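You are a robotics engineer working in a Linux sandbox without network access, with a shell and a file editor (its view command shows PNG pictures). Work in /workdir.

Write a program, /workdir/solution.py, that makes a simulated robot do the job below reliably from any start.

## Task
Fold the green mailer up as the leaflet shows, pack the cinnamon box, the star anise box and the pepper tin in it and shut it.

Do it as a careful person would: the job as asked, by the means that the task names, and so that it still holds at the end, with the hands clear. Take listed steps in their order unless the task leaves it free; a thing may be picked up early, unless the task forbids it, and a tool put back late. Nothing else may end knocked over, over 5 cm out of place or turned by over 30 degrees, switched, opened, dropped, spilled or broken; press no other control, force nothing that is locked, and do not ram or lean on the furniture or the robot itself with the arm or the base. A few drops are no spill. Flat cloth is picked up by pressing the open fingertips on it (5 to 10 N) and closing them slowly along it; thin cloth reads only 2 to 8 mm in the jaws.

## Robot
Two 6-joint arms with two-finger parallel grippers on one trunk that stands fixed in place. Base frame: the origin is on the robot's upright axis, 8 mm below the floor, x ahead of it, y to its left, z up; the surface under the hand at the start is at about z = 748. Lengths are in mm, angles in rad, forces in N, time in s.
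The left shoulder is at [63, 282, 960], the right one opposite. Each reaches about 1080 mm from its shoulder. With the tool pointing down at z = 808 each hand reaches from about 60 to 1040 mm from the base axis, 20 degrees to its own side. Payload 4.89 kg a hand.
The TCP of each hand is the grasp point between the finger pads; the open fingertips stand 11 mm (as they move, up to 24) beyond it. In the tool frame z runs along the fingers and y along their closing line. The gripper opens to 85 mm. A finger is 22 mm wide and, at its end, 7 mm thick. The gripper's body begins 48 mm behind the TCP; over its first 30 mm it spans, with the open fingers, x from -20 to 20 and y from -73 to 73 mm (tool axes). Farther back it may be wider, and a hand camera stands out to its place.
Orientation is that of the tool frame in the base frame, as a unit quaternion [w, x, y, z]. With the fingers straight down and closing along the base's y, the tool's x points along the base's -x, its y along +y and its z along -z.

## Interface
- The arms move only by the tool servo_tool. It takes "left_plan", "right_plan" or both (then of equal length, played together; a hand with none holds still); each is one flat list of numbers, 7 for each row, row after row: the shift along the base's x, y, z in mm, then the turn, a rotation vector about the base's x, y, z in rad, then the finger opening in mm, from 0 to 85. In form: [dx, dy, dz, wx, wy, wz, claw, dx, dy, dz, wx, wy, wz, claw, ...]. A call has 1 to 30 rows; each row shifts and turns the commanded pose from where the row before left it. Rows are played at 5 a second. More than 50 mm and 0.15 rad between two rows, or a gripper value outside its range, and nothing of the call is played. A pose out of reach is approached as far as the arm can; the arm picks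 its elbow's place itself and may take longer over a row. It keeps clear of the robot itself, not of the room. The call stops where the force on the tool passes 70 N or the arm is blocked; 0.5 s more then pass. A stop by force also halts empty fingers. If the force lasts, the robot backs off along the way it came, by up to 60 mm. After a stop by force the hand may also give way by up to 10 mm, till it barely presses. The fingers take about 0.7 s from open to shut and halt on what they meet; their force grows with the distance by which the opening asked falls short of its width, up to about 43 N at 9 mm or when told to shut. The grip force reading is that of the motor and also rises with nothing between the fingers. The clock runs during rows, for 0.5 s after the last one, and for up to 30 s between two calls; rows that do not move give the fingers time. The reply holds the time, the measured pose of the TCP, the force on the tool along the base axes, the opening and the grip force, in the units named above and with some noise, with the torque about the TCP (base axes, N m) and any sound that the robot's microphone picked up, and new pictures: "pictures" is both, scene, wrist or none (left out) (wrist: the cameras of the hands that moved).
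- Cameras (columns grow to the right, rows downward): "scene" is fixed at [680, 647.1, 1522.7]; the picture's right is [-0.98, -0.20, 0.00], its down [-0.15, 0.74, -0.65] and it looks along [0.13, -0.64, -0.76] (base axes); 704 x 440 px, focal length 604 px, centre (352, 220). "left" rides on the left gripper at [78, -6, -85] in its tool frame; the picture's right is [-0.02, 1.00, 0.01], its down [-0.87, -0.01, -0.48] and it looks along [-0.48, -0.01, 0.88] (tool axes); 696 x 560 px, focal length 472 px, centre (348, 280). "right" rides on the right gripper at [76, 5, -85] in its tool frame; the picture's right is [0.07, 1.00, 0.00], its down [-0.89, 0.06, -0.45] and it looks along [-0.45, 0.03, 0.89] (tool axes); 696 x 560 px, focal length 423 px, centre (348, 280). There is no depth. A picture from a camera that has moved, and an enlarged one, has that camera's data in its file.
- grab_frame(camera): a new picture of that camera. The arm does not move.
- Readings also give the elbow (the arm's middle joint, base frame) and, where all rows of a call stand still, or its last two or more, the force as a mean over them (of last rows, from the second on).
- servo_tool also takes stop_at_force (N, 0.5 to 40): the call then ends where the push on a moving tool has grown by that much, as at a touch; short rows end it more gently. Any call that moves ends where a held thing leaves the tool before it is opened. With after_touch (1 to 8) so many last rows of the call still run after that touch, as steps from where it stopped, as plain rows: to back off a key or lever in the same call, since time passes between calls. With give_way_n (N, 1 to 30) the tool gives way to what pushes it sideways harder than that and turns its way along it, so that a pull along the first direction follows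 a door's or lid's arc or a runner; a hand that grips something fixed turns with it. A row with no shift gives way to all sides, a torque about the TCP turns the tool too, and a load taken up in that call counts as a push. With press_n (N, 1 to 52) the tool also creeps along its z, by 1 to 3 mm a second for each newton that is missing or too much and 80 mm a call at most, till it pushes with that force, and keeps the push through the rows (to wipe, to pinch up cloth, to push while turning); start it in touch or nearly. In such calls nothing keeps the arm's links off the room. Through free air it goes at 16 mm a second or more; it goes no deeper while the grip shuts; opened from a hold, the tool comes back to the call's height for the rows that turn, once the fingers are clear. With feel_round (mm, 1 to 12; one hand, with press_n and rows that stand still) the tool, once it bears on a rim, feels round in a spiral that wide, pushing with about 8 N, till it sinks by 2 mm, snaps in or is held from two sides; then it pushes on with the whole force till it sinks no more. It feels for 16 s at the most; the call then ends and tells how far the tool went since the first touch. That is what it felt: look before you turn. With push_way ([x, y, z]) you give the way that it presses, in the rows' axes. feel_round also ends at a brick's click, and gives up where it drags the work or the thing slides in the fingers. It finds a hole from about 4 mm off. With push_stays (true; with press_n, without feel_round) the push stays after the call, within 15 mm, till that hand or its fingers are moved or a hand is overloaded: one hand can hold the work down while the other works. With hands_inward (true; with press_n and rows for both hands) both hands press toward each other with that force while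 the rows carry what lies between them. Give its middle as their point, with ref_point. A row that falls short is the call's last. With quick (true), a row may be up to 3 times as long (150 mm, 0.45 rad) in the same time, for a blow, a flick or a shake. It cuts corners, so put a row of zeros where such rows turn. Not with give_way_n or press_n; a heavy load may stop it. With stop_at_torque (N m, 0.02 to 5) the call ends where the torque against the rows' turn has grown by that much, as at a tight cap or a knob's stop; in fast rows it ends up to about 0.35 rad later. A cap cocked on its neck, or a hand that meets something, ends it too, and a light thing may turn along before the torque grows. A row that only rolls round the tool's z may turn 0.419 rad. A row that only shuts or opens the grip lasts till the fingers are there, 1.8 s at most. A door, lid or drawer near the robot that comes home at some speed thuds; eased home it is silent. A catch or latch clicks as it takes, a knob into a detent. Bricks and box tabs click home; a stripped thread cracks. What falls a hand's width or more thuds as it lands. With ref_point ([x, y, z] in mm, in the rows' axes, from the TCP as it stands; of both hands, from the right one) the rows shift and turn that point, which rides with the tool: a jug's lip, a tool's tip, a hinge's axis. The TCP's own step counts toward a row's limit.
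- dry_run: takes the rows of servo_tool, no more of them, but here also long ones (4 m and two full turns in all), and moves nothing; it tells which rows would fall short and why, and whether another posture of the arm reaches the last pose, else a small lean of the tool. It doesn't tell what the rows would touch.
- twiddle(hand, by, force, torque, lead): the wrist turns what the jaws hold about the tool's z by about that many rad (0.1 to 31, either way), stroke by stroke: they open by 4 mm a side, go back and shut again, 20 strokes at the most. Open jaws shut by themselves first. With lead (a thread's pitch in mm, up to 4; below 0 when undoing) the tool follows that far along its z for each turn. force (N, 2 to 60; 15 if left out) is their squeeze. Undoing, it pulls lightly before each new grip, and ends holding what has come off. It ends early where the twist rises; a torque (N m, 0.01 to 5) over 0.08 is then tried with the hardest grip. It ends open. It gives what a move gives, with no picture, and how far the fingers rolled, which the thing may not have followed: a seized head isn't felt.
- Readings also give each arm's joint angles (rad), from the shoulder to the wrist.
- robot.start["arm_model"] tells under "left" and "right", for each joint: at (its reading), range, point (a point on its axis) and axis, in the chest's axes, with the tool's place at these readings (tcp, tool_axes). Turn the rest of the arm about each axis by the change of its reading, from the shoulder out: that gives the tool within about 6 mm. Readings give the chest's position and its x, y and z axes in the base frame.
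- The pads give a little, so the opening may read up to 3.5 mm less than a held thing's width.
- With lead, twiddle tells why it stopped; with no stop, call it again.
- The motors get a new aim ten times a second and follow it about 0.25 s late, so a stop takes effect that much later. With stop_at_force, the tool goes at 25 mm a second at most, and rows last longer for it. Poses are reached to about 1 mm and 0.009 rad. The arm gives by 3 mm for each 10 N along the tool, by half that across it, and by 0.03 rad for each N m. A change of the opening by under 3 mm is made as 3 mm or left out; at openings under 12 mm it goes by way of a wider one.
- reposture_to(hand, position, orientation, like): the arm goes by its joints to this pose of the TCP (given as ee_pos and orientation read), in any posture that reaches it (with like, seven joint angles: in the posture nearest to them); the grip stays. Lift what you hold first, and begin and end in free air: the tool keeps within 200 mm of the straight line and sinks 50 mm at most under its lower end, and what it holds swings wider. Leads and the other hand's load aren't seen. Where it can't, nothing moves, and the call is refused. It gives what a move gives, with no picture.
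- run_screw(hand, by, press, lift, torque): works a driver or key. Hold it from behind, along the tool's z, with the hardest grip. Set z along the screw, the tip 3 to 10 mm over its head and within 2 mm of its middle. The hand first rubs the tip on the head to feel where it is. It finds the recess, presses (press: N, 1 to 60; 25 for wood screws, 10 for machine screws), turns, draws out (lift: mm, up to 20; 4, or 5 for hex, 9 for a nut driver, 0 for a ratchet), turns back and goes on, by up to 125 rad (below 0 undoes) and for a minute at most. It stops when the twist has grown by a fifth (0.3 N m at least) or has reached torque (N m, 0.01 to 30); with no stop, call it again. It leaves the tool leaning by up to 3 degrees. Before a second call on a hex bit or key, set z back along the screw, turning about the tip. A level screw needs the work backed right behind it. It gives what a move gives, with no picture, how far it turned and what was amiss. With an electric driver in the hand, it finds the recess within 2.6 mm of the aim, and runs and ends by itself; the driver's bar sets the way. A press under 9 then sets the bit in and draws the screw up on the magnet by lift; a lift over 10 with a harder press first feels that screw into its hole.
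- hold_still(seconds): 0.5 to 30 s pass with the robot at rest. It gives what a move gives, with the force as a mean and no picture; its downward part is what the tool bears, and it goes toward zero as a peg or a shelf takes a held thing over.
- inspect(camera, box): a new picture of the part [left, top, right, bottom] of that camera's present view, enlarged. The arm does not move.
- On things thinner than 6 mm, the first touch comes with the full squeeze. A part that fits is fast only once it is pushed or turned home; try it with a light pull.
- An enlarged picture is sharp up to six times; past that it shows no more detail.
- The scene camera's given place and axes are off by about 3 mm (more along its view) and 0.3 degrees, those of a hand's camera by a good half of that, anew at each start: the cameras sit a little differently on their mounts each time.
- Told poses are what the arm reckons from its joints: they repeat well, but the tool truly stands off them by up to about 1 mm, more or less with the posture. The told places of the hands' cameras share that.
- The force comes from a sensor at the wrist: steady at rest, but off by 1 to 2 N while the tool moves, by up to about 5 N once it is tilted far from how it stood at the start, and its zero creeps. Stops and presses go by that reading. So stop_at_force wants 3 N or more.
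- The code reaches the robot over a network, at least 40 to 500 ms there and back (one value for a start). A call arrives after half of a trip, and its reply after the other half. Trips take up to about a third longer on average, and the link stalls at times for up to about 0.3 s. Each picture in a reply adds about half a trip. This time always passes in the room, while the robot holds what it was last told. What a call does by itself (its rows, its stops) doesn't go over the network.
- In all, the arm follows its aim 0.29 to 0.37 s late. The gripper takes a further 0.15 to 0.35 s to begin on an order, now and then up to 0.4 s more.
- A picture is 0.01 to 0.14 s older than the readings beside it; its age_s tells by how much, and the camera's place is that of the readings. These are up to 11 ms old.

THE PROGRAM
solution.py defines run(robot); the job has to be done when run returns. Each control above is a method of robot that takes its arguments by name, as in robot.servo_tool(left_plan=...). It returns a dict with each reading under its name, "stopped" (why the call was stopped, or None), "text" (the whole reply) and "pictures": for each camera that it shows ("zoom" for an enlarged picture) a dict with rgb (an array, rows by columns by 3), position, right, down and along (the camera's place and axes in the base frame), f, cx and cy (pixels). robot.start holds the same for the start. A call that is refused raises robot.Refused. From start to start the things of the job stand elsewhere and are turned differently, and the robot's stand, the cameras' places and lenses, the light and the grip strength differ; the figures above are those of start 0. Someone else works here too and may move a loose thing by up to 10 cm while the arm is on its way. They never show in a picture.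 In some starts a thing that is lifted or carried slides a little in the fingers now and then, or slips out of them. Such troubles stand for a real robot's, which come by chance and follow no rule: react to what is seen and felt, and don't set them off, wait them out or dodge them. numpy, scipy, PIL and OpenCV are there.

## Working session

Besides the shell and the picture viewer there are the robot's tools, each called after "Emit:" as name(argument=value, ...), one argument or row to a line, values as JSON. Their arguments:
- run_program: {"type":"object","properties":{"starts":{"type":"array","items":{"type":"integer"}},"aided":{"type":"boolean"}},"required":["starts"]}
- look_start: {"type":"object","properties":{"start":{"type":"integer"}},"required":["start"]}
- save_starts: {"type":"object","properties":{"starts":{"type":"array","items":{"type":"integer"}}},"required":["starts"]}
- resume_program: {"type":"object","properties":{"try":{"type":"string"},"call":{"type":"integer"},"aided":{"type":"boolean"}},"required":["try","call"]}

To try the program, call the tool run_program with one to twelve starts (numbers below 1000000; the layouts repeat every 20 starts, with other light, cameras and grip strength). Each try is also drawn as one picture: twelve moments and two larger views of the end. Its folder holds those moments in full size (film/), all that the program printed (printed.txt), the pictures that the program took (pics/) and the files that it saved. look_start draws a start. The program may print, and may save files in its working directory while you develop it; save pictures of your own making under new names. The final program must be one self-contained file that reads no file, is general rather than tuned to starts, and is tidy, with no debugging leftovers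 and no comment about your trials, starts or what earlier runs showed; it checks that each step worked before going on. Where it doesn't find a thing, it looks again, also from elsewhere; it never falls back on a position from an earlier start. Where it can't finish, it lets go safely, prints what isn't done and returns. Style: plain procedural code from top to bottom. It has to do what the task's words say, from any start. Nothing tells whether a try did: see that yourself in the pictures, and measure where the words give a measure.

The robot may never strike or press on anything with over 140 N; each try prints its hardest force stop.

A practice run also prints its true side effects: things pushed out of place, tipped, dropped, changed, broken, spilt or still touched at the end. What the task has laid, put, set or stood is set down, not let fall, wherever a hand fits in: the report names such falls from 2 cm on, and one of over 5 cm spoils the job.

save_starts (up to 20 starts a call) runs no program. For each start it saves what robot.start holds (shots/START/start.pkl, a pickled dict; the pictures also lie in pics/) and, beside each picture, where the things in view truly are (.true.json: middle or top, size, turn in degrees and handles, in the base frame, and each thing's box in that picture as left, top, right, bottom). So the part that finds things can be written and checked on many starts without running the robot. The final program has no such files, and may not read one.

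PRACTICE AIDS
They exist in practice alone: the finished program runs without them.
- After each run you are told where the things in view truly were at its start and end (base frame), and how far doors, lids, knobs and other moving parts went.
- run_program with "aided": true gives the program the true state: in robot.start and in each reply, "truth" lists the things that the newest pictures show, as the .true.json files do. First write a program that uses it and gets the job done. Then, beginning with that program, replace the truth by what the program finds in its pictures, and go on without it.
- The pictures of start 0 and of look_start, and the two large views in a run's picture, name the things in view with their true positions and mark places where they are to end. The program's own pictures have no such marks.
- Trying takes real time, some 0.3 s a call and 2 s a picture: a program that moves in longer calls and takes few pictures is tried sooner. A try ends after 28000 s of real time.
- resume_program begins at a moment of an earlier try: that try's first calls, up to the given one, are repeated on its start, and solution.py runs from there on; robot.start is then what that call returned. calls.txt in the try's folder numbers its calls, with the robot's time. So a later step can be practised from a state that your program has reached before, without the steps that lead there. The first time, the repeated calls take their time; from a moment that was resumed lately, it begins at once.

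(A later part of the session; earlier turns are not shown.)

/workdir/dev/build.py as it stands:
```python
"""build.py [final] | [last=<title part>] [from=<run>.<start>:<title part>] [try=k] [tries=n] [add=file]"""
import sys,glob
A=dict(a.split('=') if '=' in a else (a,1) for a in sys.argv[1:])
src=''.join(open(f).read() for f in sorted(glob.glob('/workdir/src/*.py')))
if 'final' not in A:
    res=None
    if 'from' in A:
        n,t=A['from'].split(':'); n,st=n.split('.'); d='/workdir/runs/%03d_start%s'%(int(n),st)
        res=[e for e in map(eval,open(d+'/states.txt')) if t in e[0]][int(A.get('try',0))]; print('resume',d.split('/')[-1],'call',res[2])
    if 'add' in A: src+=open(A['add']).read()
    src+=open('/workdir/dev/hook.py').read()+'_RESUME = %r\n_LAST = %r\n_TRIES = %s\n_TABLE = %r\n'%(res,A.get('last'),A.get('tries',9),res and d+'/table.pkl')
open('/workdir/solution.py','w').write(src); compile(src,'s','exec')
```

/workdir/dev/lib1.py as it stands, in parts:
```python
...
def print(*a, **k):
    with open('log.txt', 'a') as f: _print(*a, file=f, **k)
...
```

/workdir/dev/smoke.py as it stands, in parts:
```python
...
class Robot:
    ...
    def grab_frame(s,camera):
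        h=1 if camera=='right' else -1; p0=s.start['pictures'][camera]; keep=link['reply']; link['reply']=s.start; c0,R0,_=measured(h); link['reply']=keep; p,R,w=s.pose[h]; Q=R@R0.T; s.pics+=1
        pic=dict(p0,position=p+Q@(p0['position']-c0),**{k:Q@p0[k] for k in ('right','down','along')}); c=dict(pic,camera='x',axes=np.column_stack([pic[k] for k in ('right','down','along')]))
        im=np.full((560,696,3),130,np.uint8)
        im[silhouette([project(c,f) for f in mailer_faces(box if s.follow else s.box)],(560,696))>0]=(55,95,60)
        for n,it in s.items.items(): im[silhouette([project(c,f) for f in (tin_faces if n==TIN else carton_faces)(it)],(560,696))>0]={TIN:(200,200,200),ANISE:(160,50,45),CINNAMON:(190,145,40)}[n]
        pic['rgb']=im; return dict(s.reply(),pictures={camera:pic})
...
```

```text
start 263: the program ran to its end; ended at 1177 s after 523 calls; force stops 0; side effects: none; picture: runs/084_start263/film.png
truly, at the start (base frame, mm): green mailer middle [510.0, -5.0, 746.0], turned -113.0 degrees; cinnamon box middle [361.0, 278.0, 754.0], turned 50.0 degrees; green mailer inside top [513.0, -7.0, 748.0], turned -113.0 degrees; star anise box middle [406.0, 156.0, 754.0], turned 127.0 degrees; pepper tin middle [594.0, -270.0, 754.0], turned -101.0 degrees; green mailer right lid wing middle [622.0, -159.0, 746.0], turned to 0.0 degrees (shut 90.0, open 0.0); green mailer right back ear middle [543.0, -133.0, 746.0], turned to 0.0 degrees (shut 90.0, open 0.0); green mailer lid middle [660.0, -70.0, 746.0], turned to -0.0 degrees (shut 90.0, open 0.0); green mailer tuck flap middle [731.0, -101.0, 746.0], turned to -0.0 degrees (shut 90.0, open 0.0); green mailer back wall middle [586.0, -38.0, 746.0], turned to -0.0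 degrees (shut 90.0, open 0.0); green mailer right outer wall middle [464.0, -112.0, 746.0], turned to -0.0 degrees (shut 90.0, open 0.0); green mailer right wall top middle [450.0, -143.0, 746.0], turned to -0.0 degrees (shut 90.0, open 0.0); green mailer right inner wall middle [437.0, -173.0, 746.0], turned to -0.0 degrees (shut 90.0, open 0.0); green mailer left inner wall middle [582.0, 163.0, 746.0], turned to -0.0 degrees (shut 90.0, open 0.0); green mailer left lid wing middle [699.0, 19.0, 746.0], turned to 0.0 degrees (shut 90.0, open 0.0); mailer leaflet middle [888.0, -37.0, 878.0], turned -91.0 degrees
truly, at the end (base frame, mm): green mailer left wall top middle [423.0, 66.0, 808.0], turned to 90.7 degrees (shut 90.0, open 0.0); green mailer right wall top middle [419.0, -99.0, 808.0], turned to 90.5 degrees (shut 90.0, open 0.0); green mailer left lid wing middle [424.0, 57.0, 783.0], turned to 92.2 degrees (shut 90.0, open 0.0); green mailer right lid wing middle [421.0, -90.0, 783.0], turned to 92.2 degrees (shut 90.0, open 0.0); green mailer left outer wall middle [423.0, 69.0, 777.0], turned to 89.5 degrees (shut 90.0, open 0.0); green mailer right outer wall middle [419.0, -102.0, 777.0], turned to 89.5 degrees (shut 90.0, open 0.0); green mailer left inner wall middle [423.0, 62.0, 778.0], turned to 88.6 degrees (shut 90.0, open 0.0); green mailer right inner wall middle [419.0, -95.0, 778.0], turned to 88.8 degrees (shut 90.0, open 0.0); green mailer lid middle [422.0, -16.0, 805.0], turned to 91.5 degrees (shut 90.0, open 0.0); green mailer front wall middle [369.0, -15.0, 777.0], turned to 89.3 degrees (shut 90.0, open 0.0); green mailer tuck flap middle [372.0, -15.0, 776.0], turned to 88.1 degrees (shut 90.0, open 0.0); green mailer back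 wall middle [473.0, -18.0, 777.0], turned to 91.1 degrees (shut 90.0, open 0.0)
truly, parts that move: green mailer right lid wing turns from 90 (shut) to 0 (open) degrees: 0 at the start, 0 to 172 on the way, 92.2 at the end; green mailer right back ear turns from 90 (shut) to 0 (open) degrees: 0 at the start, -44.4 to 171.8 on the way, 89.5 at the end; green mailer lid turns from 90 (shut) to 0 (open) degrees: -0 at the start, -25.9 to 91.5 on the way, 91.5 at the end; green mailer tuck flap turns from 90 (shut) to 0 (open) degrees: -0 at the start, -0 to 123.5 on the way, 88.1 at the end; green mailer back wall turns from 90 (shut) to 0 (open) degrees: -0 at the start, -0 to 152.2 on the way, 91.1 at the end; green mailer right outer wall turns from 90 (shut) to 0 (open) degrees: -0 at the start, -0.1 to 90.6 on the way, 89.5 at the end; green mailer right wall top turns from 90 (shut) to 0 (open) degrees: -0 at the start, -0.1 to 98.5 on the way, 90.5 at the end; green mailer right inner wall turns from 90 (shut) to 0 (open) degrees: -0 at the start, -0.1 to 109.2 on the way, 88.8 at the end
Trouble in trying to shut the lid: the lid did not go down to the rim
Trouble in trying to shut the lid: the lid did not go down to the rim

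start 264: the program ran to its end; ended at 1044 s after 456 calls; force stops 0; side effects: none; picture: runs/084_start264/film.png
truly, at the start (base frame, mm): green mailer middle [421.0, 63.0, 735.0], turned -81.0 degrees; cinnamon box middle [483.0, 298.0, 743.0], turned 33.0 degrees; green mailer inside top [425.0, 64.0, 737.0], turned -81.0 degrees; star anise box middle [474.0, -241.0, 742.0], turned -34.0 degrees; pepper tin middle [335.0, 376.0, 743.0], turned 0.0 degrees; green mailer left lid wing middle [560.0, 183.0, 735.0], turned to 0.0 degrees (shut 90.0, open 0.0); green mailer left inner wall middle [394.0, 237.0, 735.0], turned to -0.0 degrees (shut 90.0, open 0.0); green mailer left back ear middle [480.0, 181.0, 735.0], turned to 0.0 degrees (shut 90.0, open 0.0); green mailer right inner wall middle [449.0, -111.0, 735.0], turned to -0.0 degrees (shut 90.0, open 0.0); green mailer right back ear middle [514.0, -31.0, 735.0], turned to 0.0 degrees (shut 90.0, open 0.0); green mailer right wall top middle [444.0, -82.0, 735.0], turned to -0.0 degrees (shut 90.0, open 0.0); green mailer right lid wing middle [590.0, -9.0, 735.0], turned to 0.0 degrees (shut 90.0, open 0.0); green mailer left wall top middle [398.0, 208.0, 735.0], turned to -0.0 degrees (shut 90.0, open 0.0); green mailer right outer wall middle [439.0, -52.0, 735.0], turned to -0.0 degrees (shut 90.0, open 0.0); green mailer left outer wall middle [403.0, 178.0, 735.0], turned to -0.0 degrees (shut 90.0, open 0.0); green mailer right front ear middle [362.0, -56.0, 735.0], turned to -0.0 degrees (shut 90.0, open 0.0)
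truly, at the end (base frame, mm): green mailer left wall top middle [454.0, 110.0, 789.0], turned to 91.0 degrees (shut 90.0, open 0.0); green mailer right wall top middle [467.0, -61.0, 789.0], turned to 91.0 degrees (shut 90.0, open 0.0); green mailer left lid wing middle [456.0, 101.0, 768.0], turned to 93.4 degrees (shut 90.0, open 0.0); green mailer left outer wall middle [454.0, 114.0, 763.0], turned to 89.5 degrees (shut 90.0, open 0.0); green mailer right lid wing middle [467.0, -51.0, 768.0], turned to 92.3 degrees (shut 90.0, open 0.0); green mailer right outer wall middle [467.0, -64.0, 763.0], turned to 89.5 degrees (shut 90.0, open 0.0); green mailer left inner wall middle [454.0, 107.0, 763.0], turned to 88.2 degrees (shut 90.0, open 0.0); green mailer right inner wall middle [466.0, -57.0, 763.0], turned to 88.3 degrees (shut 90.0, open 0.0); green mailer lid middle [461.0, 25.0, 787.0], turned to 91.5 degrees (shut 90.0, open 0.0); green mailer front wall middle [409.0, 21.0, 762.0], turned to 89.3 degrees (shut 90.0, open 0.0); green mailer tuck flap middle [412.0, 21.0, 761.0], turned to 88.0 degrees (shut 90.0, open 0.0); green mailer back wall middle [511.0, 29.0, 762.0], turned to 91.2 degrees (shut 90.0, open 0.0)
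truly, parts that move: green mailer left lid wing turns from 90 (shut) to 0 (open) degrees: 0 at the start, -1.1 to 172 on the way, 93.4 at the end; green mailer left inner wall turns from 90 (shut) to 0 (open) degrees: -0 at the start, -0 to 109.1 on the way, 88.2 at the end; green mailer left back ear turns from 90 (shut) to 0 (open) degrees: 0 at the start, -54.3 to 172 on the way, 89.4 at the end; green mailer right inner wall turns from 90 (shut) to 0 (open) degrees: -0 at the start, -0 to 108.4 on the way, 88.3 at the end; green mailer right back ear turns from 90 (shut) to 0 (open) degrees: 0 at the start, -54.3 to 172 on the way, 89.4 at the end; green mailer right wall top turns from 90 (shut) to 0 (open) degrees: -0 at the start, -0 to 96.8 on the way, 91 at the end; green mailer right lid wing turns from 90 (shut) to 0 (open) degrees: 0 at the start, 0 to 172 on the way, 92.3 at the end; green mailer left wall top turns from 90 (shut) to 0 (open) degrees: -0 at the start, -0.4 to 98.7 on the way, 91 at the end

start 265: the program ran to its end; ended at 1144 s after 448 calls; force stops 0; side effects: none; picture: runs/084_start265/film.png
truly, at the start (base frame, mm): green mailer middle [354.0, 35.0, 743.0], turned -90.0 degrees; cinnamon box middle [360.0, 323.0, 751.0], turned -90.0 degrees; green mailer inside top [357.0, 35.0, 745.0], turned -90.0 degrees; star anise box middle [353.0, -318.0, 750.0], turned 71.0 degrees; pepper tin middle [523.0, 255.0, 751.0], turned -138.0 degrees; green mailer right lid wing middle [510.0, -64.0, 743.0], turned to 0.0 degrees (shut 90.0, open 0.0); green mailer right back ear middle [431.0, -74.0, 743.0], turned to 0.0 degrees (shut 90.0, open 0.0); green mailer tuck flap middle [583.0, 36.0, 743.0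], turned to -0.0 degrees (shut 90.0, open 0.0); green mailer lid middle [509.0, 35.0, 743.0], turned to -0.0 degrees (shut 90.0, open 0.0); green mailer back wall middle [432.0, 35.0, 743.0], turned to -0.0 degrees (shut 90.0, open 0.0); green mailer right wall top middle [354.0, -114.0, 743.0], turned to -0.0 degrees (shut 90.0, open 0.0); green mailer right inner wall middle [354.0, -144.0, 743.0], turned to -0.0 degrees (shut 90.0, open 0.0); green mailer right outer wall middle [354.0, -83.0, 743.0], turned to -0.0 degrees (shut 90.0, open 0.0); green mailer left lid wing middle [509.0, 134.0, 743.0], turned to 0.0 degrees (shut 90.0, open 0.0); green mailer left back ear middle [430.0, 144.0, 743.0], turned to 0.0 degrees (shut 90.0, open 0.0); green mailer left inner wall middle [353.0, 213.0, 743.0], turned to -0.0 degrees (shut 90.0, open 0.0)
truly, at the end (base frame, mm): green mailer left wall top middle [437.0, 108.0, 798.0], turned to 94.3 degrees (shut 90.0, open 0.0); green mailer right wall top middle [435.0, -67.0, 798.0], turned to 94.2 degrees (shut 90.0, open 0.0); green mailer left lid wing middle [439.0, 99.0, 776.0], turned to 93.1 degrees (shut 90.0, open 0.0); green mailer right lid wing middle [436.0, -57.0, 776.0], turned to 93.4 degrees (shut 90.0, open 0.0); green mailer left outer wall middle [437.0, 111.0, 771.0], turned to 89.5 degrees (shut 90.0, open 0.0); green mailer right outer wall middle [435.0, -70.0, 771.0], turned to 89.5 degrees (shut 90.0, open 0.0); green mailer left inner wall middle [437.0, 104.0, 771.0], turned to 85.0 degrees (shut 90.0, open 0.0); green mailer right inner wall middle [435.0, -63.0, 771.0], turned to 85.1 degrees (shut 90.0, open 0.0); green mailer lid middle [437.0, 21.0, 796.0], turned to 91.5 degrees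 (shut 90.0, open 0.0); green mailer front wall middle [385.0, 21.0, 770.0], turned to 89.4 degrees (shut 90.0, open 0.0); green mailer tuck flap middle [388.0, 21.0, 770.0], turned to 88.0 degrees (shut 90.0, open 0.0); green mailer back wall middle [487.0, 20.0, 771.0], turned to 91.1 degrees (shut 90.0, open 0.0); mailer leaflet middle [774.0, 96.0, 874.0], turned -81.0 degrees
truly, parts that move: green mailer right lid wing turns from 90 (shut) to 0 (open) degrees: 0 at the start, 0 to 172 on the way, 93.4 at the end; green mailer right back ear turns from 90 (shut) to 0 (open) degrees: 0 at the start, -42.5 to 170.2 on the way, 89.4 at the end; green mailer tuck flap turns from 90 (shut) to 0 (open) degrees: -0 at the start, -0.1 to 117.9 on the way, 88 at the end; green mailer lid turns from 90 (shut) to 0 (open) degrees: -0 at the start, -28.3 to 91.5 on the way, 91.5 at the end; green mailer back wall turns from 90 (shut) to 0 (open) degrees: -0 at the start, -0 to 151.7 on the way, 91.1 at the end; green mailer right wall top turns from 90 (shut) to 0 (open) degrees: -0 at the start, -0 to 98.4 on the way, 94.2 at the end; green mailer right inner wall turns from 90 (shut) to 0 (open) degrees: -0 at the start, -0 to 109.6 on the way, 85.1 at the end; green mailer right outer wall turns from 90 (shut) to 0 (open) degrees: -0 at the start, -0.1 to 91.1 on the way, 89.5 at the end

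start 266: the program ran to its end; ended at 928 s after 430 calls; force stops 0; side effects: none; picture: runs/084_start266/film.png
truly, at the start (base frame, mm): green mailer middle [735.0, 25.0, 743.0], turned -75.0 degrees; cinnamon box middle [863.0, 254.0, 751.0], turned -160.0 degrees; green mailer inside top [739.0, 26.0, 745.0], turned -75.0 degrees; star anise box middle [631.0, 321.0, 750.0], turned 130.0 degrees; pepper tin middle [763.0, -349.0, 751.0], turned 84.0 degrees; green mailer right front ear middle [678.0, -96.0, 743.0], turned to -0.0 degrees (shut 90.0, open 0.0); green mailer left inner wall middle [688.0, 197.0, 743.0], turned to -0.0 degrees (shut 90.0, open 0.0); green mailer left wall top middle [697.0, 165.0, 743.0], turned to -0.0 degrees (shut 90.0, open 0.0); green mailer front wall middle [650.0, 2.0, 743.0], turned to 0.0 degrees (shut 90.0, open 0.0); green mailer right wall top middle [772.0, -116.0, 743.0], turned to -0.0 degrees (shut 90.0, open 0.0); green mailer right outer wall middle [764.0, -83.0, 743.0], turned to -0.0 degrees (shut 90.0, open 0.0); green mailer right inner wall middle [781.0, -148.0, 743.0], turned to -0.0 degrees (shut 90.0, open 0.0); green mailer left outer wall middle [706.0, 132.0, 743.0], turned to -0.0 degrees (shut 90.0, open 0.0); green mailer left back ear middle [792.0, 145.0, 743.0], turned to 0.0 degrees (shut 90.0, open 0.0); green mailer left front ear middle [625.0, 100.0, 743.0], turned to -0.0 degrees (shut 90.0, open 0.0); green mailer left lid wing middle [880.0, 159.0, 743.0], turned to 0.0 degrees (shut 90.0, open 0.0)
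truly, at the end (base frame, mm): green mailer right wall top middle [700.0, -55.0, 805.0], turned to 94.0 degrees (shut 90.0, open 0.0); green mailer left wall top middle [705.0, 99.0, 805.0], turned to 93.6 degrees (shut 90.0, open 0.0); green mailer right lid wing middle [701.0, -45.0, 781.0], turned to 92.8 degrees (shut 90.0, open 0.0); green mailer right outer wall middle [700.0, -58.0, 774.0], turned to 89.6 degrees (shut 90.0, open 0.0); green mailer left lid wing middle [706.0, 90.0, 781.0], turned to 92.1 degrees (shut 90.0, open 0.0); green mailer right inner wall middle [700.0, -51.0, 774.0], turned to 85.3 degrees (shut 90.0, open 0.0); green mailer left outer wall middle [706.0, 103.0, 774.0], turned to 89.6 degrees (shut 90.0, open 0.0); green mailer left inner wall middle [705.0, 95.0, 774.0], turned to 85.7 degrees (shut 90.0, open 0.0); green mailer tuck flap middle [649.0, 24.0, 775.0], turned to 89.4 degrees (shut 90.0, open 0.0); green mailer lid middle [703.0, 22.0, 804.0], turned to 90.2 degrees (shut 90.0, open 0.0); green mailer front wall middle [646.0, 24.0, 774.0], turned to 89.4 degrees (shut 90.0, open 0.0); green mailer back wall middle [759.0, 20.0, 774.0], turned to 91.0 degrees (shut 90.0, open 0.0)
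truly, parts that move: green mailer right front ear turns from 90 (shut) to 0 (open) degrees: -0 at the start, -14.2 to 172 on the way, 89.5 at the end; green mailer left inner wall turns from 90 (shut) to 0 (open) degrees: -0 at the start, -0 to 109.5 on the way, 85.7 at the end; green mailer left wall top turns from 90 (shut) to 0 (open) degrees: -0 at the start, -0.5 to 98.4 on the way, 93.6 at the end; green mailer front wall turns from 90 (shut) to 0 (open) degrees: 0 at the start, 0 to 143.2 on the way, 89.4 at the end; green mailer right wall top turns from 90 (shut) to 0 (open) degrees: -0 at the start, -0 to 99 on the way, 94 at the end; green mailer right outer wall turns from 90 (shut) to 0 (open) degrees: -0 at the start, -0.1 to 90.7 on the way, 89.6 at the end; green mailer right inner wall turns from 90 (shut) to 0 (open) degrees: -0 at the start, -0 to 98.8 on the way, 85.3 at the end; green mailer left outer wall turns from 90 (shut) to 0 (open) degrees: -0 at the start, -0.1 to 90.9 on the way, 89.6 at the end

start 267: the program ran to its end; ended at 1086 s after 455 calls; force stops 0; side effects: none; picture: runs/084_start267/film.png
truly, at the start (base frame, mm): green mailer middle [437.0, 43.0, 745.0], turned -99.0 degrees; cinnamon box middle [435.0, 343.0, 753.0], turned 153.0 degrees; green mailer inside top [441.0, 43.0, 747.0], turned -99.0 degrees; star anise box middle [346.0, 267.0, 753.0], turned -74.0 degrees; pepper tin middle [390.0, -273.0, 753.0], turned -78.0 degrees; green mailer right lid wing middle [589.0, -73.0, 745.0], turned to 0.0 degrees (shut 90.0, open 0.0); green mailer right back ear middle [503.0, -70.0, 745.0], turned to 0.0 degrees (shut 90.0, open 0.0); mailer leaflet middle [800.0, -100.0, 876.0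], turned -99.0 degrees; green mailer lid middle [603.0, 16.0, 745.0], turned to -0.0 degrees (shut 90.0, open 0.0); green mailer back wall middle [521.0, 30.0, 745.0], turned to -0.0 degrees (shut 90.0, open 0.0); green mailer right outer wall middle [419.0, -65.0, 745.0], turned to -0.0 degrees (shut 90.0, open 0.0); green mailer right wall top middle [414.0, -97.0, 745.0], turned to -0.0 degrees (shut 90.0, open 0.0); green mailer right inner wall middle [409.0, -128.0, 745.0], turned to -0.0 degrees (shut 90.0, open 0.0); green mailer tuck flap middle [681.0, 4.0, 745.0], turned to -0.0 degrees (shut 90.0, open 0.0); green mailer left lid wing middle [618.0, 106.0, 745.0], turned to 0.0 degrees (shut 90.0, open 0.0); green mailer left back ear middle [535.0, 130.0, 745.0], turned to 0.0 degrees (shut 90.0, open 0.0)
truly, at the end (base frame, mm): green mailer middle [463.0, 20.0, 745.0], turned -91.0 degrees; green mailer right wall top middle [462.0, -57.0, 803.0], turned to 93.3 degrees (shut 90.0, open 0.0); green mailer left wall top middle [464.0, 98.0, 803.0], turned to 93.3 degrees (shut 90.0, open 0.0); green mailer left lid wing middle [465.0, 88.0, 780.0], turned to 92.6 degrees (shut 90.0, open 0.0); green mailer right lid wing middle [463.0, -48.0, 780.0], turned to 92.4 degrees (shut 90.0, open 0.0); green mailer right outer wall middle [462.0, -60.0, 774.0], turned to 89.5 degrees (shut 90.0, open 0.0); green mailer left outer wall middle [464.0, 101.0, 774.0], turned to 89.5 degrees (shut 90.0, open 0.0); green mailer right inner wall middle [462.0, -53.0, 775.0], turned to 86.0 degrees (shut 90.0, open 0.0); green mailer left inner wall middle [464.0, 94.0, 775.0], turned to 86.0 degrees (shut 90.0, open 0.0); green mailer lid middle [464.0, 20.0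, 802.0], turned to 90.7 degrees (shut 90.0, open 0.0); green mailer tuck flap middle [410.0, 21.0, 774.0], turned to 88.8 degrees (shut 90.0, open 0.0); green mailer front wall middle [407.0, 21.0, 774.0], turned to 89.4 degrees (shut 90.0, open 0.0); green mailer back wall middle [518.0, 19.0, 774.0], turned to 91.0 degrees (shut 90.0, open 0.0); mailer leaflet middle [800.0, -100.0, 876.0], turned -99.0 degrees
truly, parts that move: green mailer right lid wing turns from 90 (shut) to 0 (open) degrees: 0 at the start, 0 to 172 on the way, 92.4 at the end; green mailer right back ear turns from 90 (shut) to 0 (open) degrees: 0 at the start, -41.8 to 172 on the way, 89.5 at the end; green mailer lid turns from 90 (shut) to 0 (open) degrees: -0 at the start, -27.7 to 90.7 on the way, 90.7 at the end; green mailer back wall turns from 90 (shut) to 0 (open) degrees: -0 at the start, -0 to 151.5 on the way, 91 at the end; green mailer right outer wall turns from 90 (shut) to 0 (open) degrees: -0 at the start, -0.1 to 90.7 on the way, 89.5 at the end; green mailer right wall top turns from 90 (shut) to 0 (open) degrees: -0 at the start, -0 to 98.4 on the way, 93.3 at the end; green mailer right inner wall turns from 90 (shut) to 0 (open) degrees: -0 at the start, -0 to 102.8 on the way, 86 at the end; green mailer tuck flap turns from 90 (shut) to 0 (open) degrees: -0 at the start, -0 to 122.1 on the way, 88.8 at the end

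start 268: the program ran to its end; ended at 904 s after 418 calls; force stops 0; side effects: none; picture: runs/084_start268/film.png
truly, at the start (base frame, mm): green mailer middle [646.0, 115.0, 749.0], turned -82.0 degrees; cinnamon box middle [637.0, -393.0, 756.0], turned 141.0 degrees; green mailer inside top [650.0, 115.0, 750.0], turned -82.0 degrees; star anise box middle [518.0, 273.0, 756.0], turned 108.0 degrees; pepper tin middle [653.0, 375.0, 756.0], turned 6.0 degrees; green mailer left inner wall middle [623.0, 284.0, 749.0], turned to -0.0 degrees (shut 90.0, open 0.0); green mailer left wall top middle [627.0, 255.0, 749.0], turned to -0.0 degrees (shut 90.0, open 0.0); green mailer left front ear middle [552.0, 209.0, 749.0], turned to -0.0 degrees (shut 90.0, open 0.0); green mailer left outer wall middle [631.0, 225.0, 749.0], turned to -0.0 degrees (shut 90.0, open 0.0); green mailer left back ear middle [712.0, 230.0, 749.0], turned to 0.0 degrees (shut 90.0, open 0.0); green mailer front wall middle [564.0, 104.0, 749.0], turned to 0.0 degrees (shut 90.0, open 0.0); green mailer right front ear middle [579.0, 0.0, 749.0], turned to -0.0 degrees (shut 90.0, open 0.0); green mailer right inner wall middle [668.0, -54.0, 749.0], turned to -0.0 degrees (shut 90.0, open 0.0); green mailer right wall top middle [664.0, -25.0, 749.0], turned to -0.0 degrees (shut 90.0, open 0.0); green mailer left lid wing middle [796.0, 228.0, 749.0], turned to 0.0 degrees (shut 90.0, open 0.0); green mailer right outer wall middle [661.0, 4.0, 749.0], turned to -0.0 degrees (shut 90.0, open 0.0)
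truly, at the end (base frame, mm): green mailer right wall top middle [588.0, -66.0, 802.0], turned to 93.5 degrees (shut 90.0, open 0.0); green mailer left wall top middle [593.0, 97.0, 802.0], turned to 93.6 degrees (shut 90.0, open 0.0); green mailer right lid wing middle [589.0, -57.0, 781.0], turned to 92.3 degrees (shut 90.0, open 0.0); green mailer right outer wall middle [588.0, -69.0, 776.0], turned to 89.5 degrees (shut 90.0, open 0.0); green mailer left lid wing middle [593.0, 88.0, 781.0], turned to 91.9 degrees (shut 90.0, open 0.0); green mailer left outer wall middle [593.0, 100.0, 776.0], turned to 89.5 degrees (shut 90.0, open 0.0); green mailer right inner wall middle [588.0, -62.0, 776.0], turned to 85.7 degrees (shut 90.0, open 0.0); green mailer left inner wall middle [593.0, 93.0, 776.0], turned to 85.7 degrees (shut 90.0, open 0.0); green mailer lid middle [591.0, 16.0, 800.0], turned to 90.8 degrees (shut 90.0, open 0.0); green mailer front wall middle [534.0, 17.0, 775.0], turned to 89.4 degrees (shut 90.0, open 0.0); green mailer tuck flap middle [537.0, 17.0, 775.0], turned to 88.8 degrees (shut 90.0, open 0.0); green mailer back wall middle [646.0, 14.0, 776.0], turned to 91.1 degrees (shut 90.0, open 0.0)
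truly, parts that move: green mailer left inner wall turns from 90 (shut) to 0 (open) degrees: -0 at the start, -0 to 99.6 on the way, 85.7 at the end; green mailer left wall top turns from 90 (shut) to 0 (open) degrees: -0 at the start, -0.4 to 98.4 on the way, 93.6 at the end; green mailer left front ear turns from 90 (shut) to 0 (open) degrees: -0 at the start, -12.9 to 172 on the way, 89.5 at the end; green mailer left outer wall turns from 90 (shut) to 0 (open) degrees: -0 at the start, -0.1 to 90.9 on the way, 89.5 at the end; green mailer left back ear turns from 90 (shut) to 0 (open) degrees: 0 at the start, -42.1 to 172 on the way, 89.5 at the end; green mailer front wall turns from 90 (shut) to 0 (open) degrees: 0 at the start, 0 to 142.6 on the way, 89.4 at the end; green mailer right front ear turns from 90 (shut) to 0 (open) degrees: -0 at the start, -12.9 to 172 on the way, 89.5 at the end; green mailer right inner wall turns from 90 (shut) to 0 (open) degrees: -0 at the start, -0 to 98.2 on the way, 85.7 at the end

start 269: the program ran to its end; ended at 954 s after 416 calls; force stops 0; side effects: none; picture: runs/084_start269/film.png
truly, at the start (base frame, mm): green mailer middle [584.0, 18.0, 732.0], turned -100.0 degrees; cinnamon box middle [738.0, 213.0, 739.0], turned 139.0 degrees; green mailer inside top [589.0, 18.0, 733.0], turned -100.0 degrees; star anise box middle [603.0, 369.0, 739.0], turned 61.0 degrees; pepper tin middle [618.0, -360.0, 739.0], turned 90.0 degrees; green mailer left inner wall middle [618.0, 202.0, 732.0], turned to -0.0 degrees (shut 90.0, open 0.0); green mailer left wall top middle [612.0, 170.0, 732.0], turned to -0.0 degrees (shut 90.0, open 0.0); green mailer right inner wall middle [551.0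, -165.0, 732.0], turned to -0.0 degrees (shut 90.0, open 0.0); green mailer left outer wall middle [606.0, 136.0, 732.0], turned to -0.0 degrees (shut 90.0, open 0.0); green mailer right wall top middle [557.0, -133.0, 732.0], turned to -0.0 degrees (shut 90.0, open 0.0); green mailer right back ear middle [646.0, -104.0, 732.0], turned to 0.0 degrees (shut 90.0, open 0.0); green mailer left front ear middle [523.0, 141.0, 732.0], turned to -0.0 degrees (shut 90.0, open 0.0); green mailer right outer wall middle [563.0, -100.0, 732.0], turned to -0.0 degrees (shut 90.0, open 0.0); green mailer left back ear middle [685.0, 111.0, 732.0], turned to 0.0 degrees (shut 90.0, open 0.0); green mailer right lid wing middle [731.0, -110.0, 732.0], turned to 0.0 degrees (shut 90.0, open 0.0); green mailer right front ear middle [484.0, -74.0, 732.0], turned to -0.0 degrees (shut 90.0, open 0.0)
truly, at the end (base frame, mm): green mailer right wall top middle [563.0, -78.0, 792.0], turned to 92.0 degrees (shut 90.0, open 0.0); green mailer left wall top middle [572.0, 94.0, 792.0], turned to 92.0 degrees (shut 90.0, open 0.0); green mailer right lid wing middle [565.0, -69.0, 768.0], turned to 91.8 degrees (shut 90.0, open 0.0); green mailer right outer wall middle [563.0, -81.0, 762.0], turned to 89.6 degrees (shut 90.0, open 0.0); green mailer right inner wall middle [564.0, -74.0, 763.0], turned to 87.3 degrees (shut 90.0, open 0.0); green mailer left lid wing middle [573.0, 85.0, 768.0], turned to 91.7 degrees (shut 90.0, open 0.0); green mailer left outer wall middle [572.0, 97.0, 762.0], turned to 89.6 degrees (shut 90.0, open 0.0); green mailer left inner wall middle [572.0, 90.0, 763.0], turned to 87.3 degrees (shut 90.0, open 0.0); green mailer lid middle [568.0, 8.0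, 790.0], turned to 91.4 degrees (shut 90.0, open 0.0); green mailer front wall middle [514.0, 11.0, 762.0], turned to 89.3 degrees (shut 90.0, open 0.0); green mailer tuck flap middle [517.0, 11.0, 761.0], turned to 88.1 degrees (shut 90.0, open 0.0); green mailer back wall middle [621.0, 5.0, 762.0], turned to 91.1 degrees (shut 90.0, open 0.0)
truly, parts that move: green mailer left inner wall turns from 90 (shut) to 0 (open) degrees: -0 at the start, -0 to 99.9 on the way, 87.3 at the end; green mailer left wall top turns from 90 (shut) to 0 (open) degrees: -0 at the start, -0.5 to 98.3 on the way, 92 at the end; green mailer right inner wall turns from 90 (shut) to 0 (open) degrees: -0 at the start, -0 to 100.1 on the way, 87.3 at the end; green mailer left outer wall turns from 90 (shut) to 0 (open) degrees: -0 at the start, -0 to 90.4 on the way, 89.6 at the end; green mailer right wall top turns from 90 (shut) to 0 (open) degrees: -0 at the start, -0 to 98.4 on the way, 92 at the end; green mailer right back ear turns from 90 (shut) to 0 (open) degrees: 0 at the start, -27.9 to 171.6 on the way, 89.5 at the end; green mailer left front ear turns from 90 (shut) to 0 (open) degrees: -0 at the start, -12.7 to 172 on the way, 89.5 at the end; green mailer right outer wall turns from 90 (shut) to 0 (open) degrees: -0 at the start, -0 to 90.6 on the way, 89.6 at the end
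```

```bash
cd /workdir; cat > dev/inside.py <<'E'
import sys,glob
from PIL import Image, ImageDraw
ds=sorted(glob.glob('/workdir/runs/%s_*'%sys.argv[1])); W=Image.new('RGB',(5*330,300*((len(ds)+4)//5))); d=ImageDraw.Draw(W)
for k,r in enumerate(ds):
    f=sorted(glob.glob(r+'/pics/*_right.png'))[int(sys.argv[2])]
    W.paste(Image.open(f).convert('RGB').crop((183,110,513,410)),(k%5*330,k//5*300)); d.text((k%5*330+3,k//5*300+3),r[-3:]+' '+f[-13:-4],fill=(255,0,0))
W.save('/workdir/dev/v.png')
E
python3 dev/inside.py 084 -2; ls runs/084_start263/pics | grep png | tail -28 | tr '\n' ' '
```

```text
409_right.png 411_right.png 418_right.png 419_left.png 422_right.png 425_right.png 437_left.png 440_right.png 441_left.png 444_left.png 446_left.png 459_right.png 462_right.png 463_left.png 477_right.png 478_left.png 495_right.png 496_left.png 509_right.png 510_left.png 513_right.png 514_left.png 536_right.png 537_left.png 559_right.png 560_left.png 579_right.png 580_left.png 
```

View /workdir/dev/v.png

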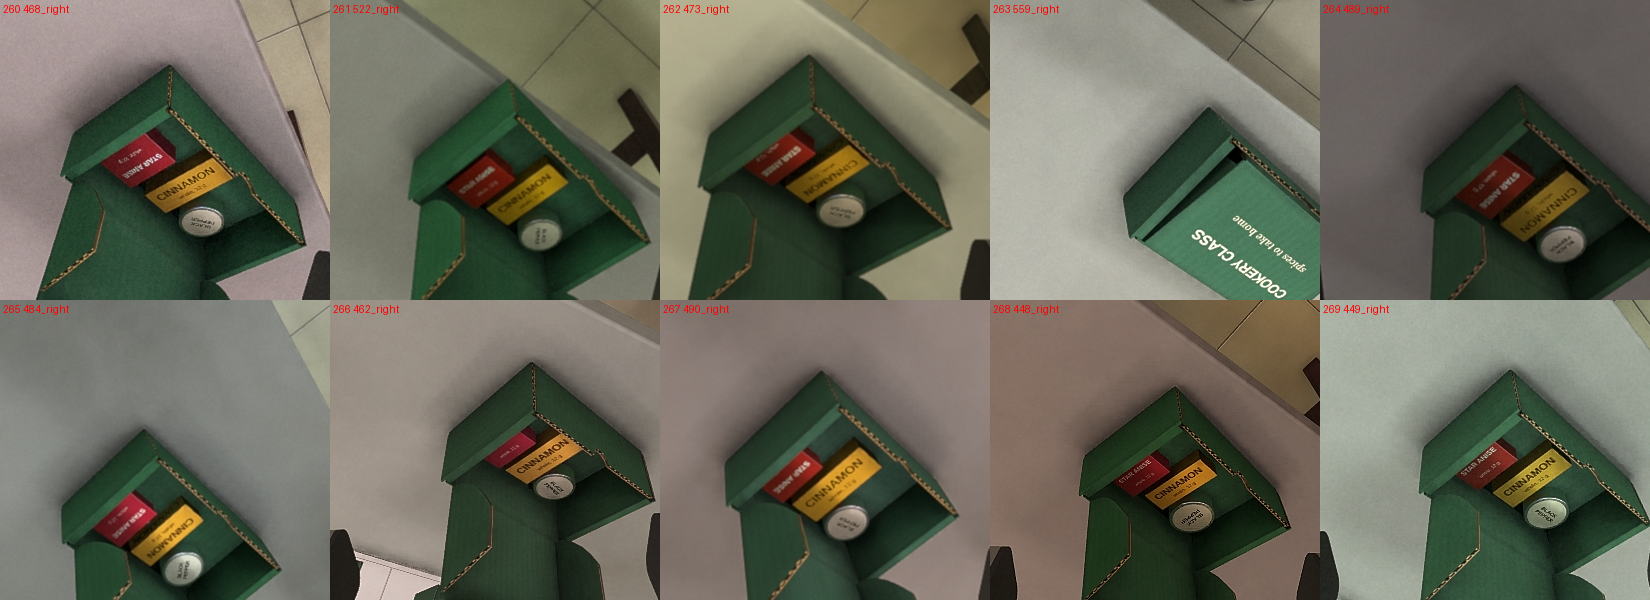

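View /workdir/runs/084_start263/film.png

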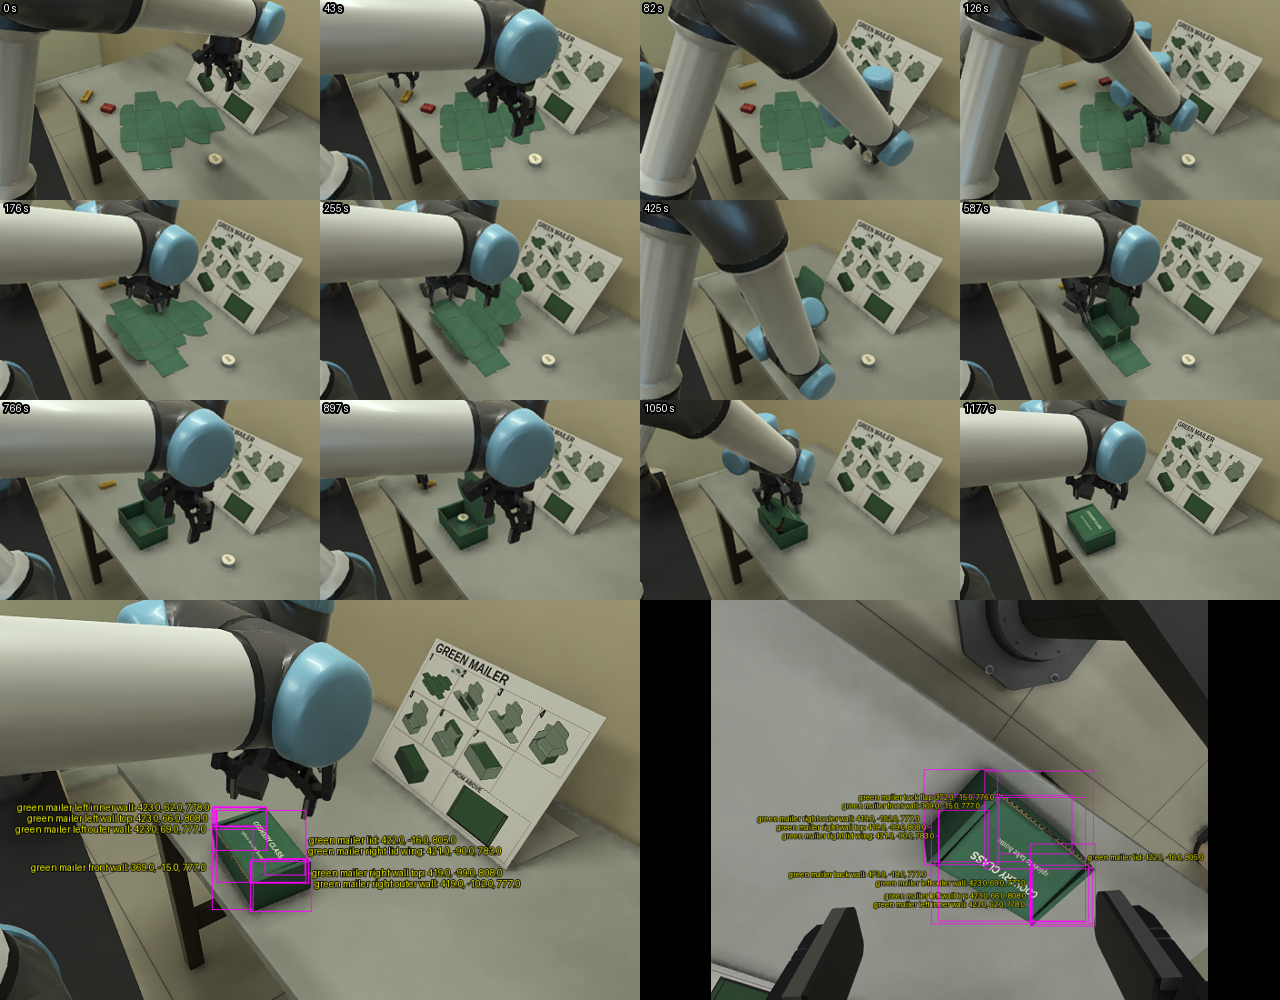

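```bash
cd /workdir; cmp solution.py dev/final_v4.py; python3 - <<'E'
from PIL import Image, ImageDraw
fs=['495_right','509_right','536_right','559_right','496_left','510_left','537_left','560_left']
W=Image.new('RGB',(4*390,2*380)); d=ImageDraw.Draw(W)
for k,f in enumerate(fs):
    b=(200,130,590,510) if 'right' in f else (100,130,490,510)
    W.paste(Image.open('runs/084_start263/pics/%s.png'%f).convert('RGB').crop(b),(k%4*390,k//4*380)); d.text((k%4*390+3,k//4*380+3),f,fill=(255,0,0))
W.save('dev/v.png')
E
sed -n '455,523p' runs/084_start263/calls.txt | awk '{printf "%s:%s:%s ",$1,$2,substr($4,1,4)}'
```

```text
455:1031.7:grab 456:1032.0:grab 457:1033.5:serv 458:1034.9:serv 459:1035.1:grab 460:1035.3:grab 461:1039.4:serv 462:1044.0:serv 463:1047.1:serv 464:1049.5:serv 465:1051.7:serv 466:1053.7:serv 467:1055.4:serv 468:1057.0:serv 469:1059.8:serv 470:1061.6:serv 471:1064.0:serv 472:1065.8:serv 473:1069.4:hold 474:1073.5:serv 475:1075.1:serv 476:1077.7:serv 477:1079.8:serv 478:1082.6:serv 479:1083.6:serv 480:1086.0:serv 481:1086.1:grab 482:1086.3:grab 483:1090.2:serv 484:1094.8:serv 485:1098.0:serv 486:1100.3:serv 487:1102.5:serv 488:1104.5:serv 489:1106.3:serv 490:1107.8:serv 491:1110.7:serv 492:1112.4:serv 493:1115.2:serv 494:1116.9:serv 495:1120.6:hold 496:1124.4:serv 497:1126.0:serv 498:1128.7:serv 499:1130.7:serv 500:1133.3:serv 501:1134.3:serv 502:1136.7:serv 503:1136.8:grab 504:1137.0:grab 505:1140.9:serv 506:1145.5:serv 507:1148.6:serv 508:1151.0:serv 509:1153.2:serv 510:1155.2:serv 511:1157.0:serv 512:1158.7:serv 513:1160.8:serv 514:1162.6:serv 515:1164.4:serv 516:1166.2:serv 517:1169.8:hold 518:1172.2:serv 519:1173.6:serv 520:1174.5:serv 521:1176.9:serv 522:1177.0:grab 523:1177.3:grab 
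```

View /workdir/dev/v.png

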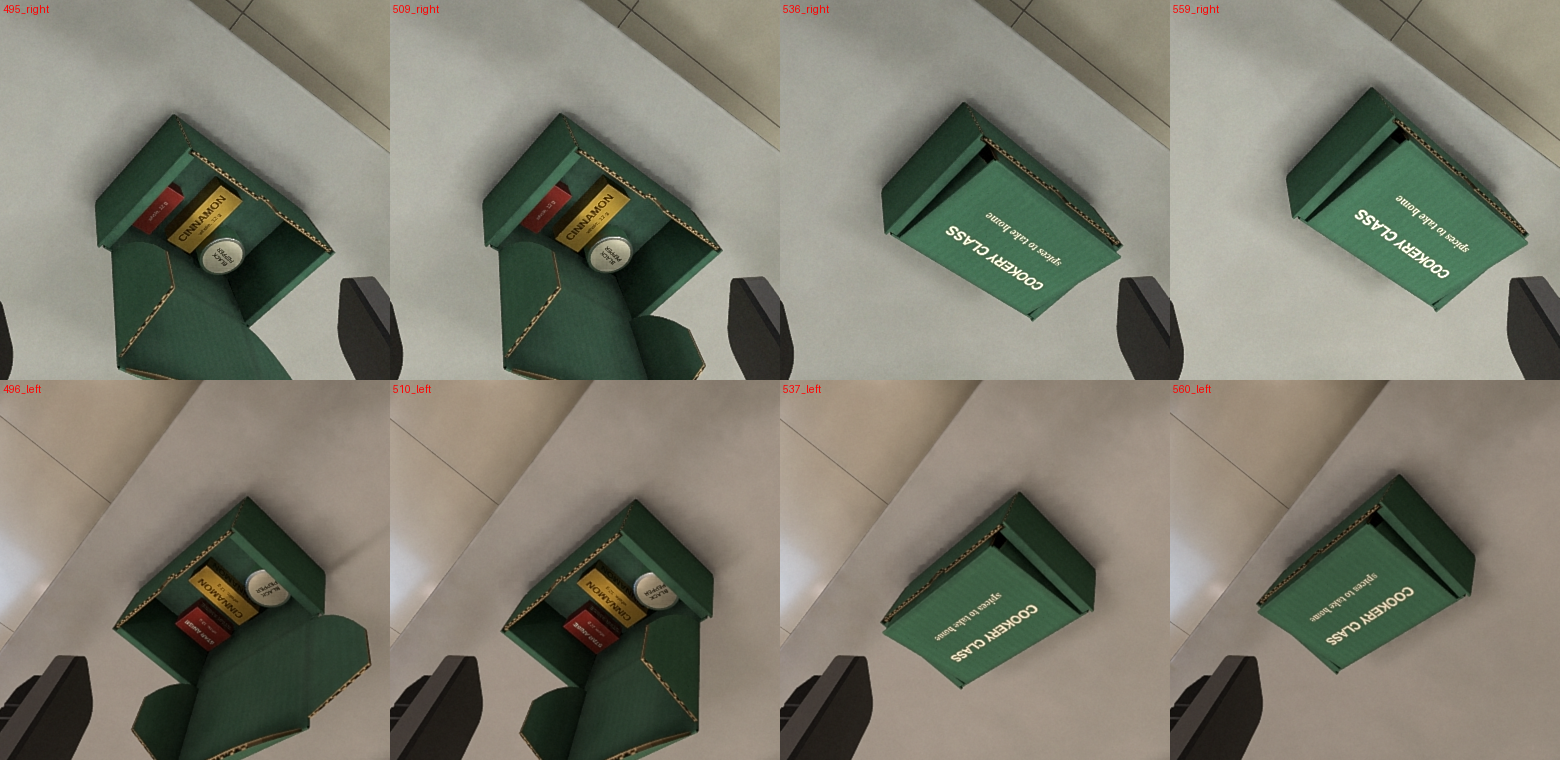

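```bash
cd /workdir && cat > dev/probe2.py <<'E'
def run(robot):
    s=robot.start; T={}
    for c in ('scene','left','right'): T.update({t['name']:t for t in robot.grab_frame(camera=c)['truth']})
    ab=lambda n:''.join(w[0] for w in n.replace('green mailer ','').split())
    print([round(v) for v in s.get('right_ee_pos',[])],s.get('left_ft_force'),s.get('right_ft_force'))
    print([(n[:6],t['centre'],t['yaw'],t.get('size')) for n,t in T.items() if 'now' not in t and 'leaflet' not in n and 'centre' in t],' '.join('%s=%.0f'%(ab(n),t['now']) for n,t in T.items() if 'now' in t))
E
cp dev/probe2.py solution.py
```

```text
(no output)
```

Emit:
resume_program(
  try="084_start263",
  call=473,
  aided=true,
)

```text
start 263: the program ran to its end; ended at 1070 s after 3 calls; force stops 0; side effects: spice mailer lid is still touched; spice mailer flap is still touched; picture: runs/085_start263/film.png
truly, at the start (base frame, mm): green mailer middle [510.0, -5.0, 746.0], turned -113.0 degrees; cinnamon box middle [361.0, 278.0, 754.0], turned 50.0 degrees; green mailer inside top [513.0, -7.0, 748.0], turned -113.0 degrees; star anise box middle [406.0, 156.0, 754.0], turned 127.0 degrees; pepper tin middle [594.0, -270.0, 754.0], turned -101.0 degrees; green mailer right lid wing middle [622.0, -159.0, 746.0], turned to 0.0 degrees (shut 90.0, open 0.0); green mailer right back ear middle [543.0, -133.0, 746.0], turned to 0.0 degrees (shut 90.0, open 0.0); green mailer lid middle [660.0, -70.0, 746.0], turned to -0.0 degrees (shut 90.0, open 0.0); green mailer tuck flap middle [731.0, -101.0, 746.0], turned to -0.0 degrees (shut 90.0, open 0.0); green mailer back wall middle [586.0, -38.0, 746.0], turned to -0.0 degrees (shut 90.0, open 0.0);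 green mailer right outer wall middle [464.0, -112.0, 746.0], turned to -0.0 degrees (shut 90.0, open 0.0); green mailer right wall top middle [450.0, -143.0, 746.0], turned to -0.0 degrees (shut 90.0, open 0.0); green mailer right inner wall middle [437.0, -173.0, 746.0], turned to -0.0 degrees (shut 90.0, open 0.0); green mailer left inner wall middle [582.0, 163.0, 746.0], turned to -0.0 degrees (shut 90.0, open 0.0); green mailer left lid wing middle [699.0, 19.0, 746.0], turned to 0.0 degrees (shut 90.0, open 0.0); mailer leaflet middle [888.0, -37.0, 878.0], turned -91.0 degrees
truly, at the end (base frame, mm): green mailer middle [466.0, -17.0, 746.0], turned -89.0 degrees; cinnamon box middle [470.0, -19.0, 757.0], turned -179.0 degrees; green mailer lid middle [466.0, -17.0, 815.0], turned to 80.3 degrees (shut 90.0, open 0.0); green mailer back wall middle [517.0, -16.0, 777.0], turned to 91.3 degrees (shut 90.0, open 0.0); green mailer tuck flap middle [417.0, -18.0, 795.0], turned to 99.0 degrees (shut 90.0, open 0.0); green mailer front wall middle [413.0, -18.0, 777.0], turned to 89.6 degrees (shut 90.0, open 0.0); green mailer right lid wing middle [464.0, -90.0, 793.0], turned to 93.2 degrees (shut 90.0, open 0.0); green mailer left lid wing middle [462.0, 56.0, 793.0], turned to 92.2 degrees (shut 90.0, open 0.0); green mailer right wall top middle [467.0, -99.0, 808.0], turned to 90.6 degrees (shut 90.0, open 0.0); green mailer left wall top middle [465.0, 65.0, 808.0], turned to 90.7 degrees (shut 90.0, open 0.0); green mailer right inner wall middle [467.0, -95.0, 778.0], turned to 88.8 degrees (shut 90.0, open 0.0); green mailer right front ear middle [437.0, -99.0, 776.0], turned to 89.5 degrees (shut 90.0, open 0.0); green mailer left inner wall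 middle [465.0, 62.0, 778.0], turned to 88.6 degrees (shut 90.0, open 0.0); green mailer right outer wall middle [467.0, -102.0, 777.0], turned to 89.6 degrees (shut 90.0, open 0.0); green mailer left outer wall middle [465.0, 69.0, 777.0], turned to 89.6 degrees (shut 90.0, open 0.0); mailer leaflet middle [888.0, -37.0, 878.0], turned -91.0 degrees
truly, parts that move: green mailer right lid wing turns from 90 (shut) to 0 (open) degrees: 0 at the start, 0 to 172 on the way, 93.2 at the end; green mailer right back ear turns from 90 (shut) to 0 (open) degrees: 0 at the start, -44.4 to 171.8 on the way, 89.5 at the end; green mailer lid turns from 90 (shut) to 0 (open) degrees: -0 at the start, -25.9 to 80.3 on the way, 80.3 at the end; green mailer tuck flap turns from 90 (shut) to 0 (open) degrees: -0 at the start, -0 to 123.5 on the way, 99 at the end; green mailer back wall turns from 90 (shut) to 0 (open) degrees: -0 at the start, -0 to 152.2 on the way, 91.3 at the end; green mailer right outer wall turns from 90 (shut) to 0 (open) degrees: -0 at the start, -0.1 to 90.6 on the way, 89.6 at the end; green mailer right wall top turns from 90 (shut) to 0 (open) degrees: -0 at the start, -0.1 to 98.5 on the way, 90.6 at the end; green mailer right inner wall turns from 90 (shut) to 0 (open) degrees: -0 at the start, -0.1 to 109.2 on the way, 88.8 at the end
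[437, -18, 836] [1.9, -0.1, 0.9] [-1.0, -3.1, 25.8]
[('green ', [466.0, -17.0, 746.0], -89.0, [170.0, 104.0, 3.0]), ('cinnam', [470.0, -19.0, 757.0], -179.0, [71.0, 29.0, 18.0]), ('pepper', [491.0, 25.0, 757.0], -99.0, [45.0, 45.0, 19.0])] l=80 bw=91 tf=99 fw=90 rlw=93 llw=92 lbe=90 rwt=91 lwt=91 liw=89 rbe=90 row=90 low=90 riw=89 rfe=90
```

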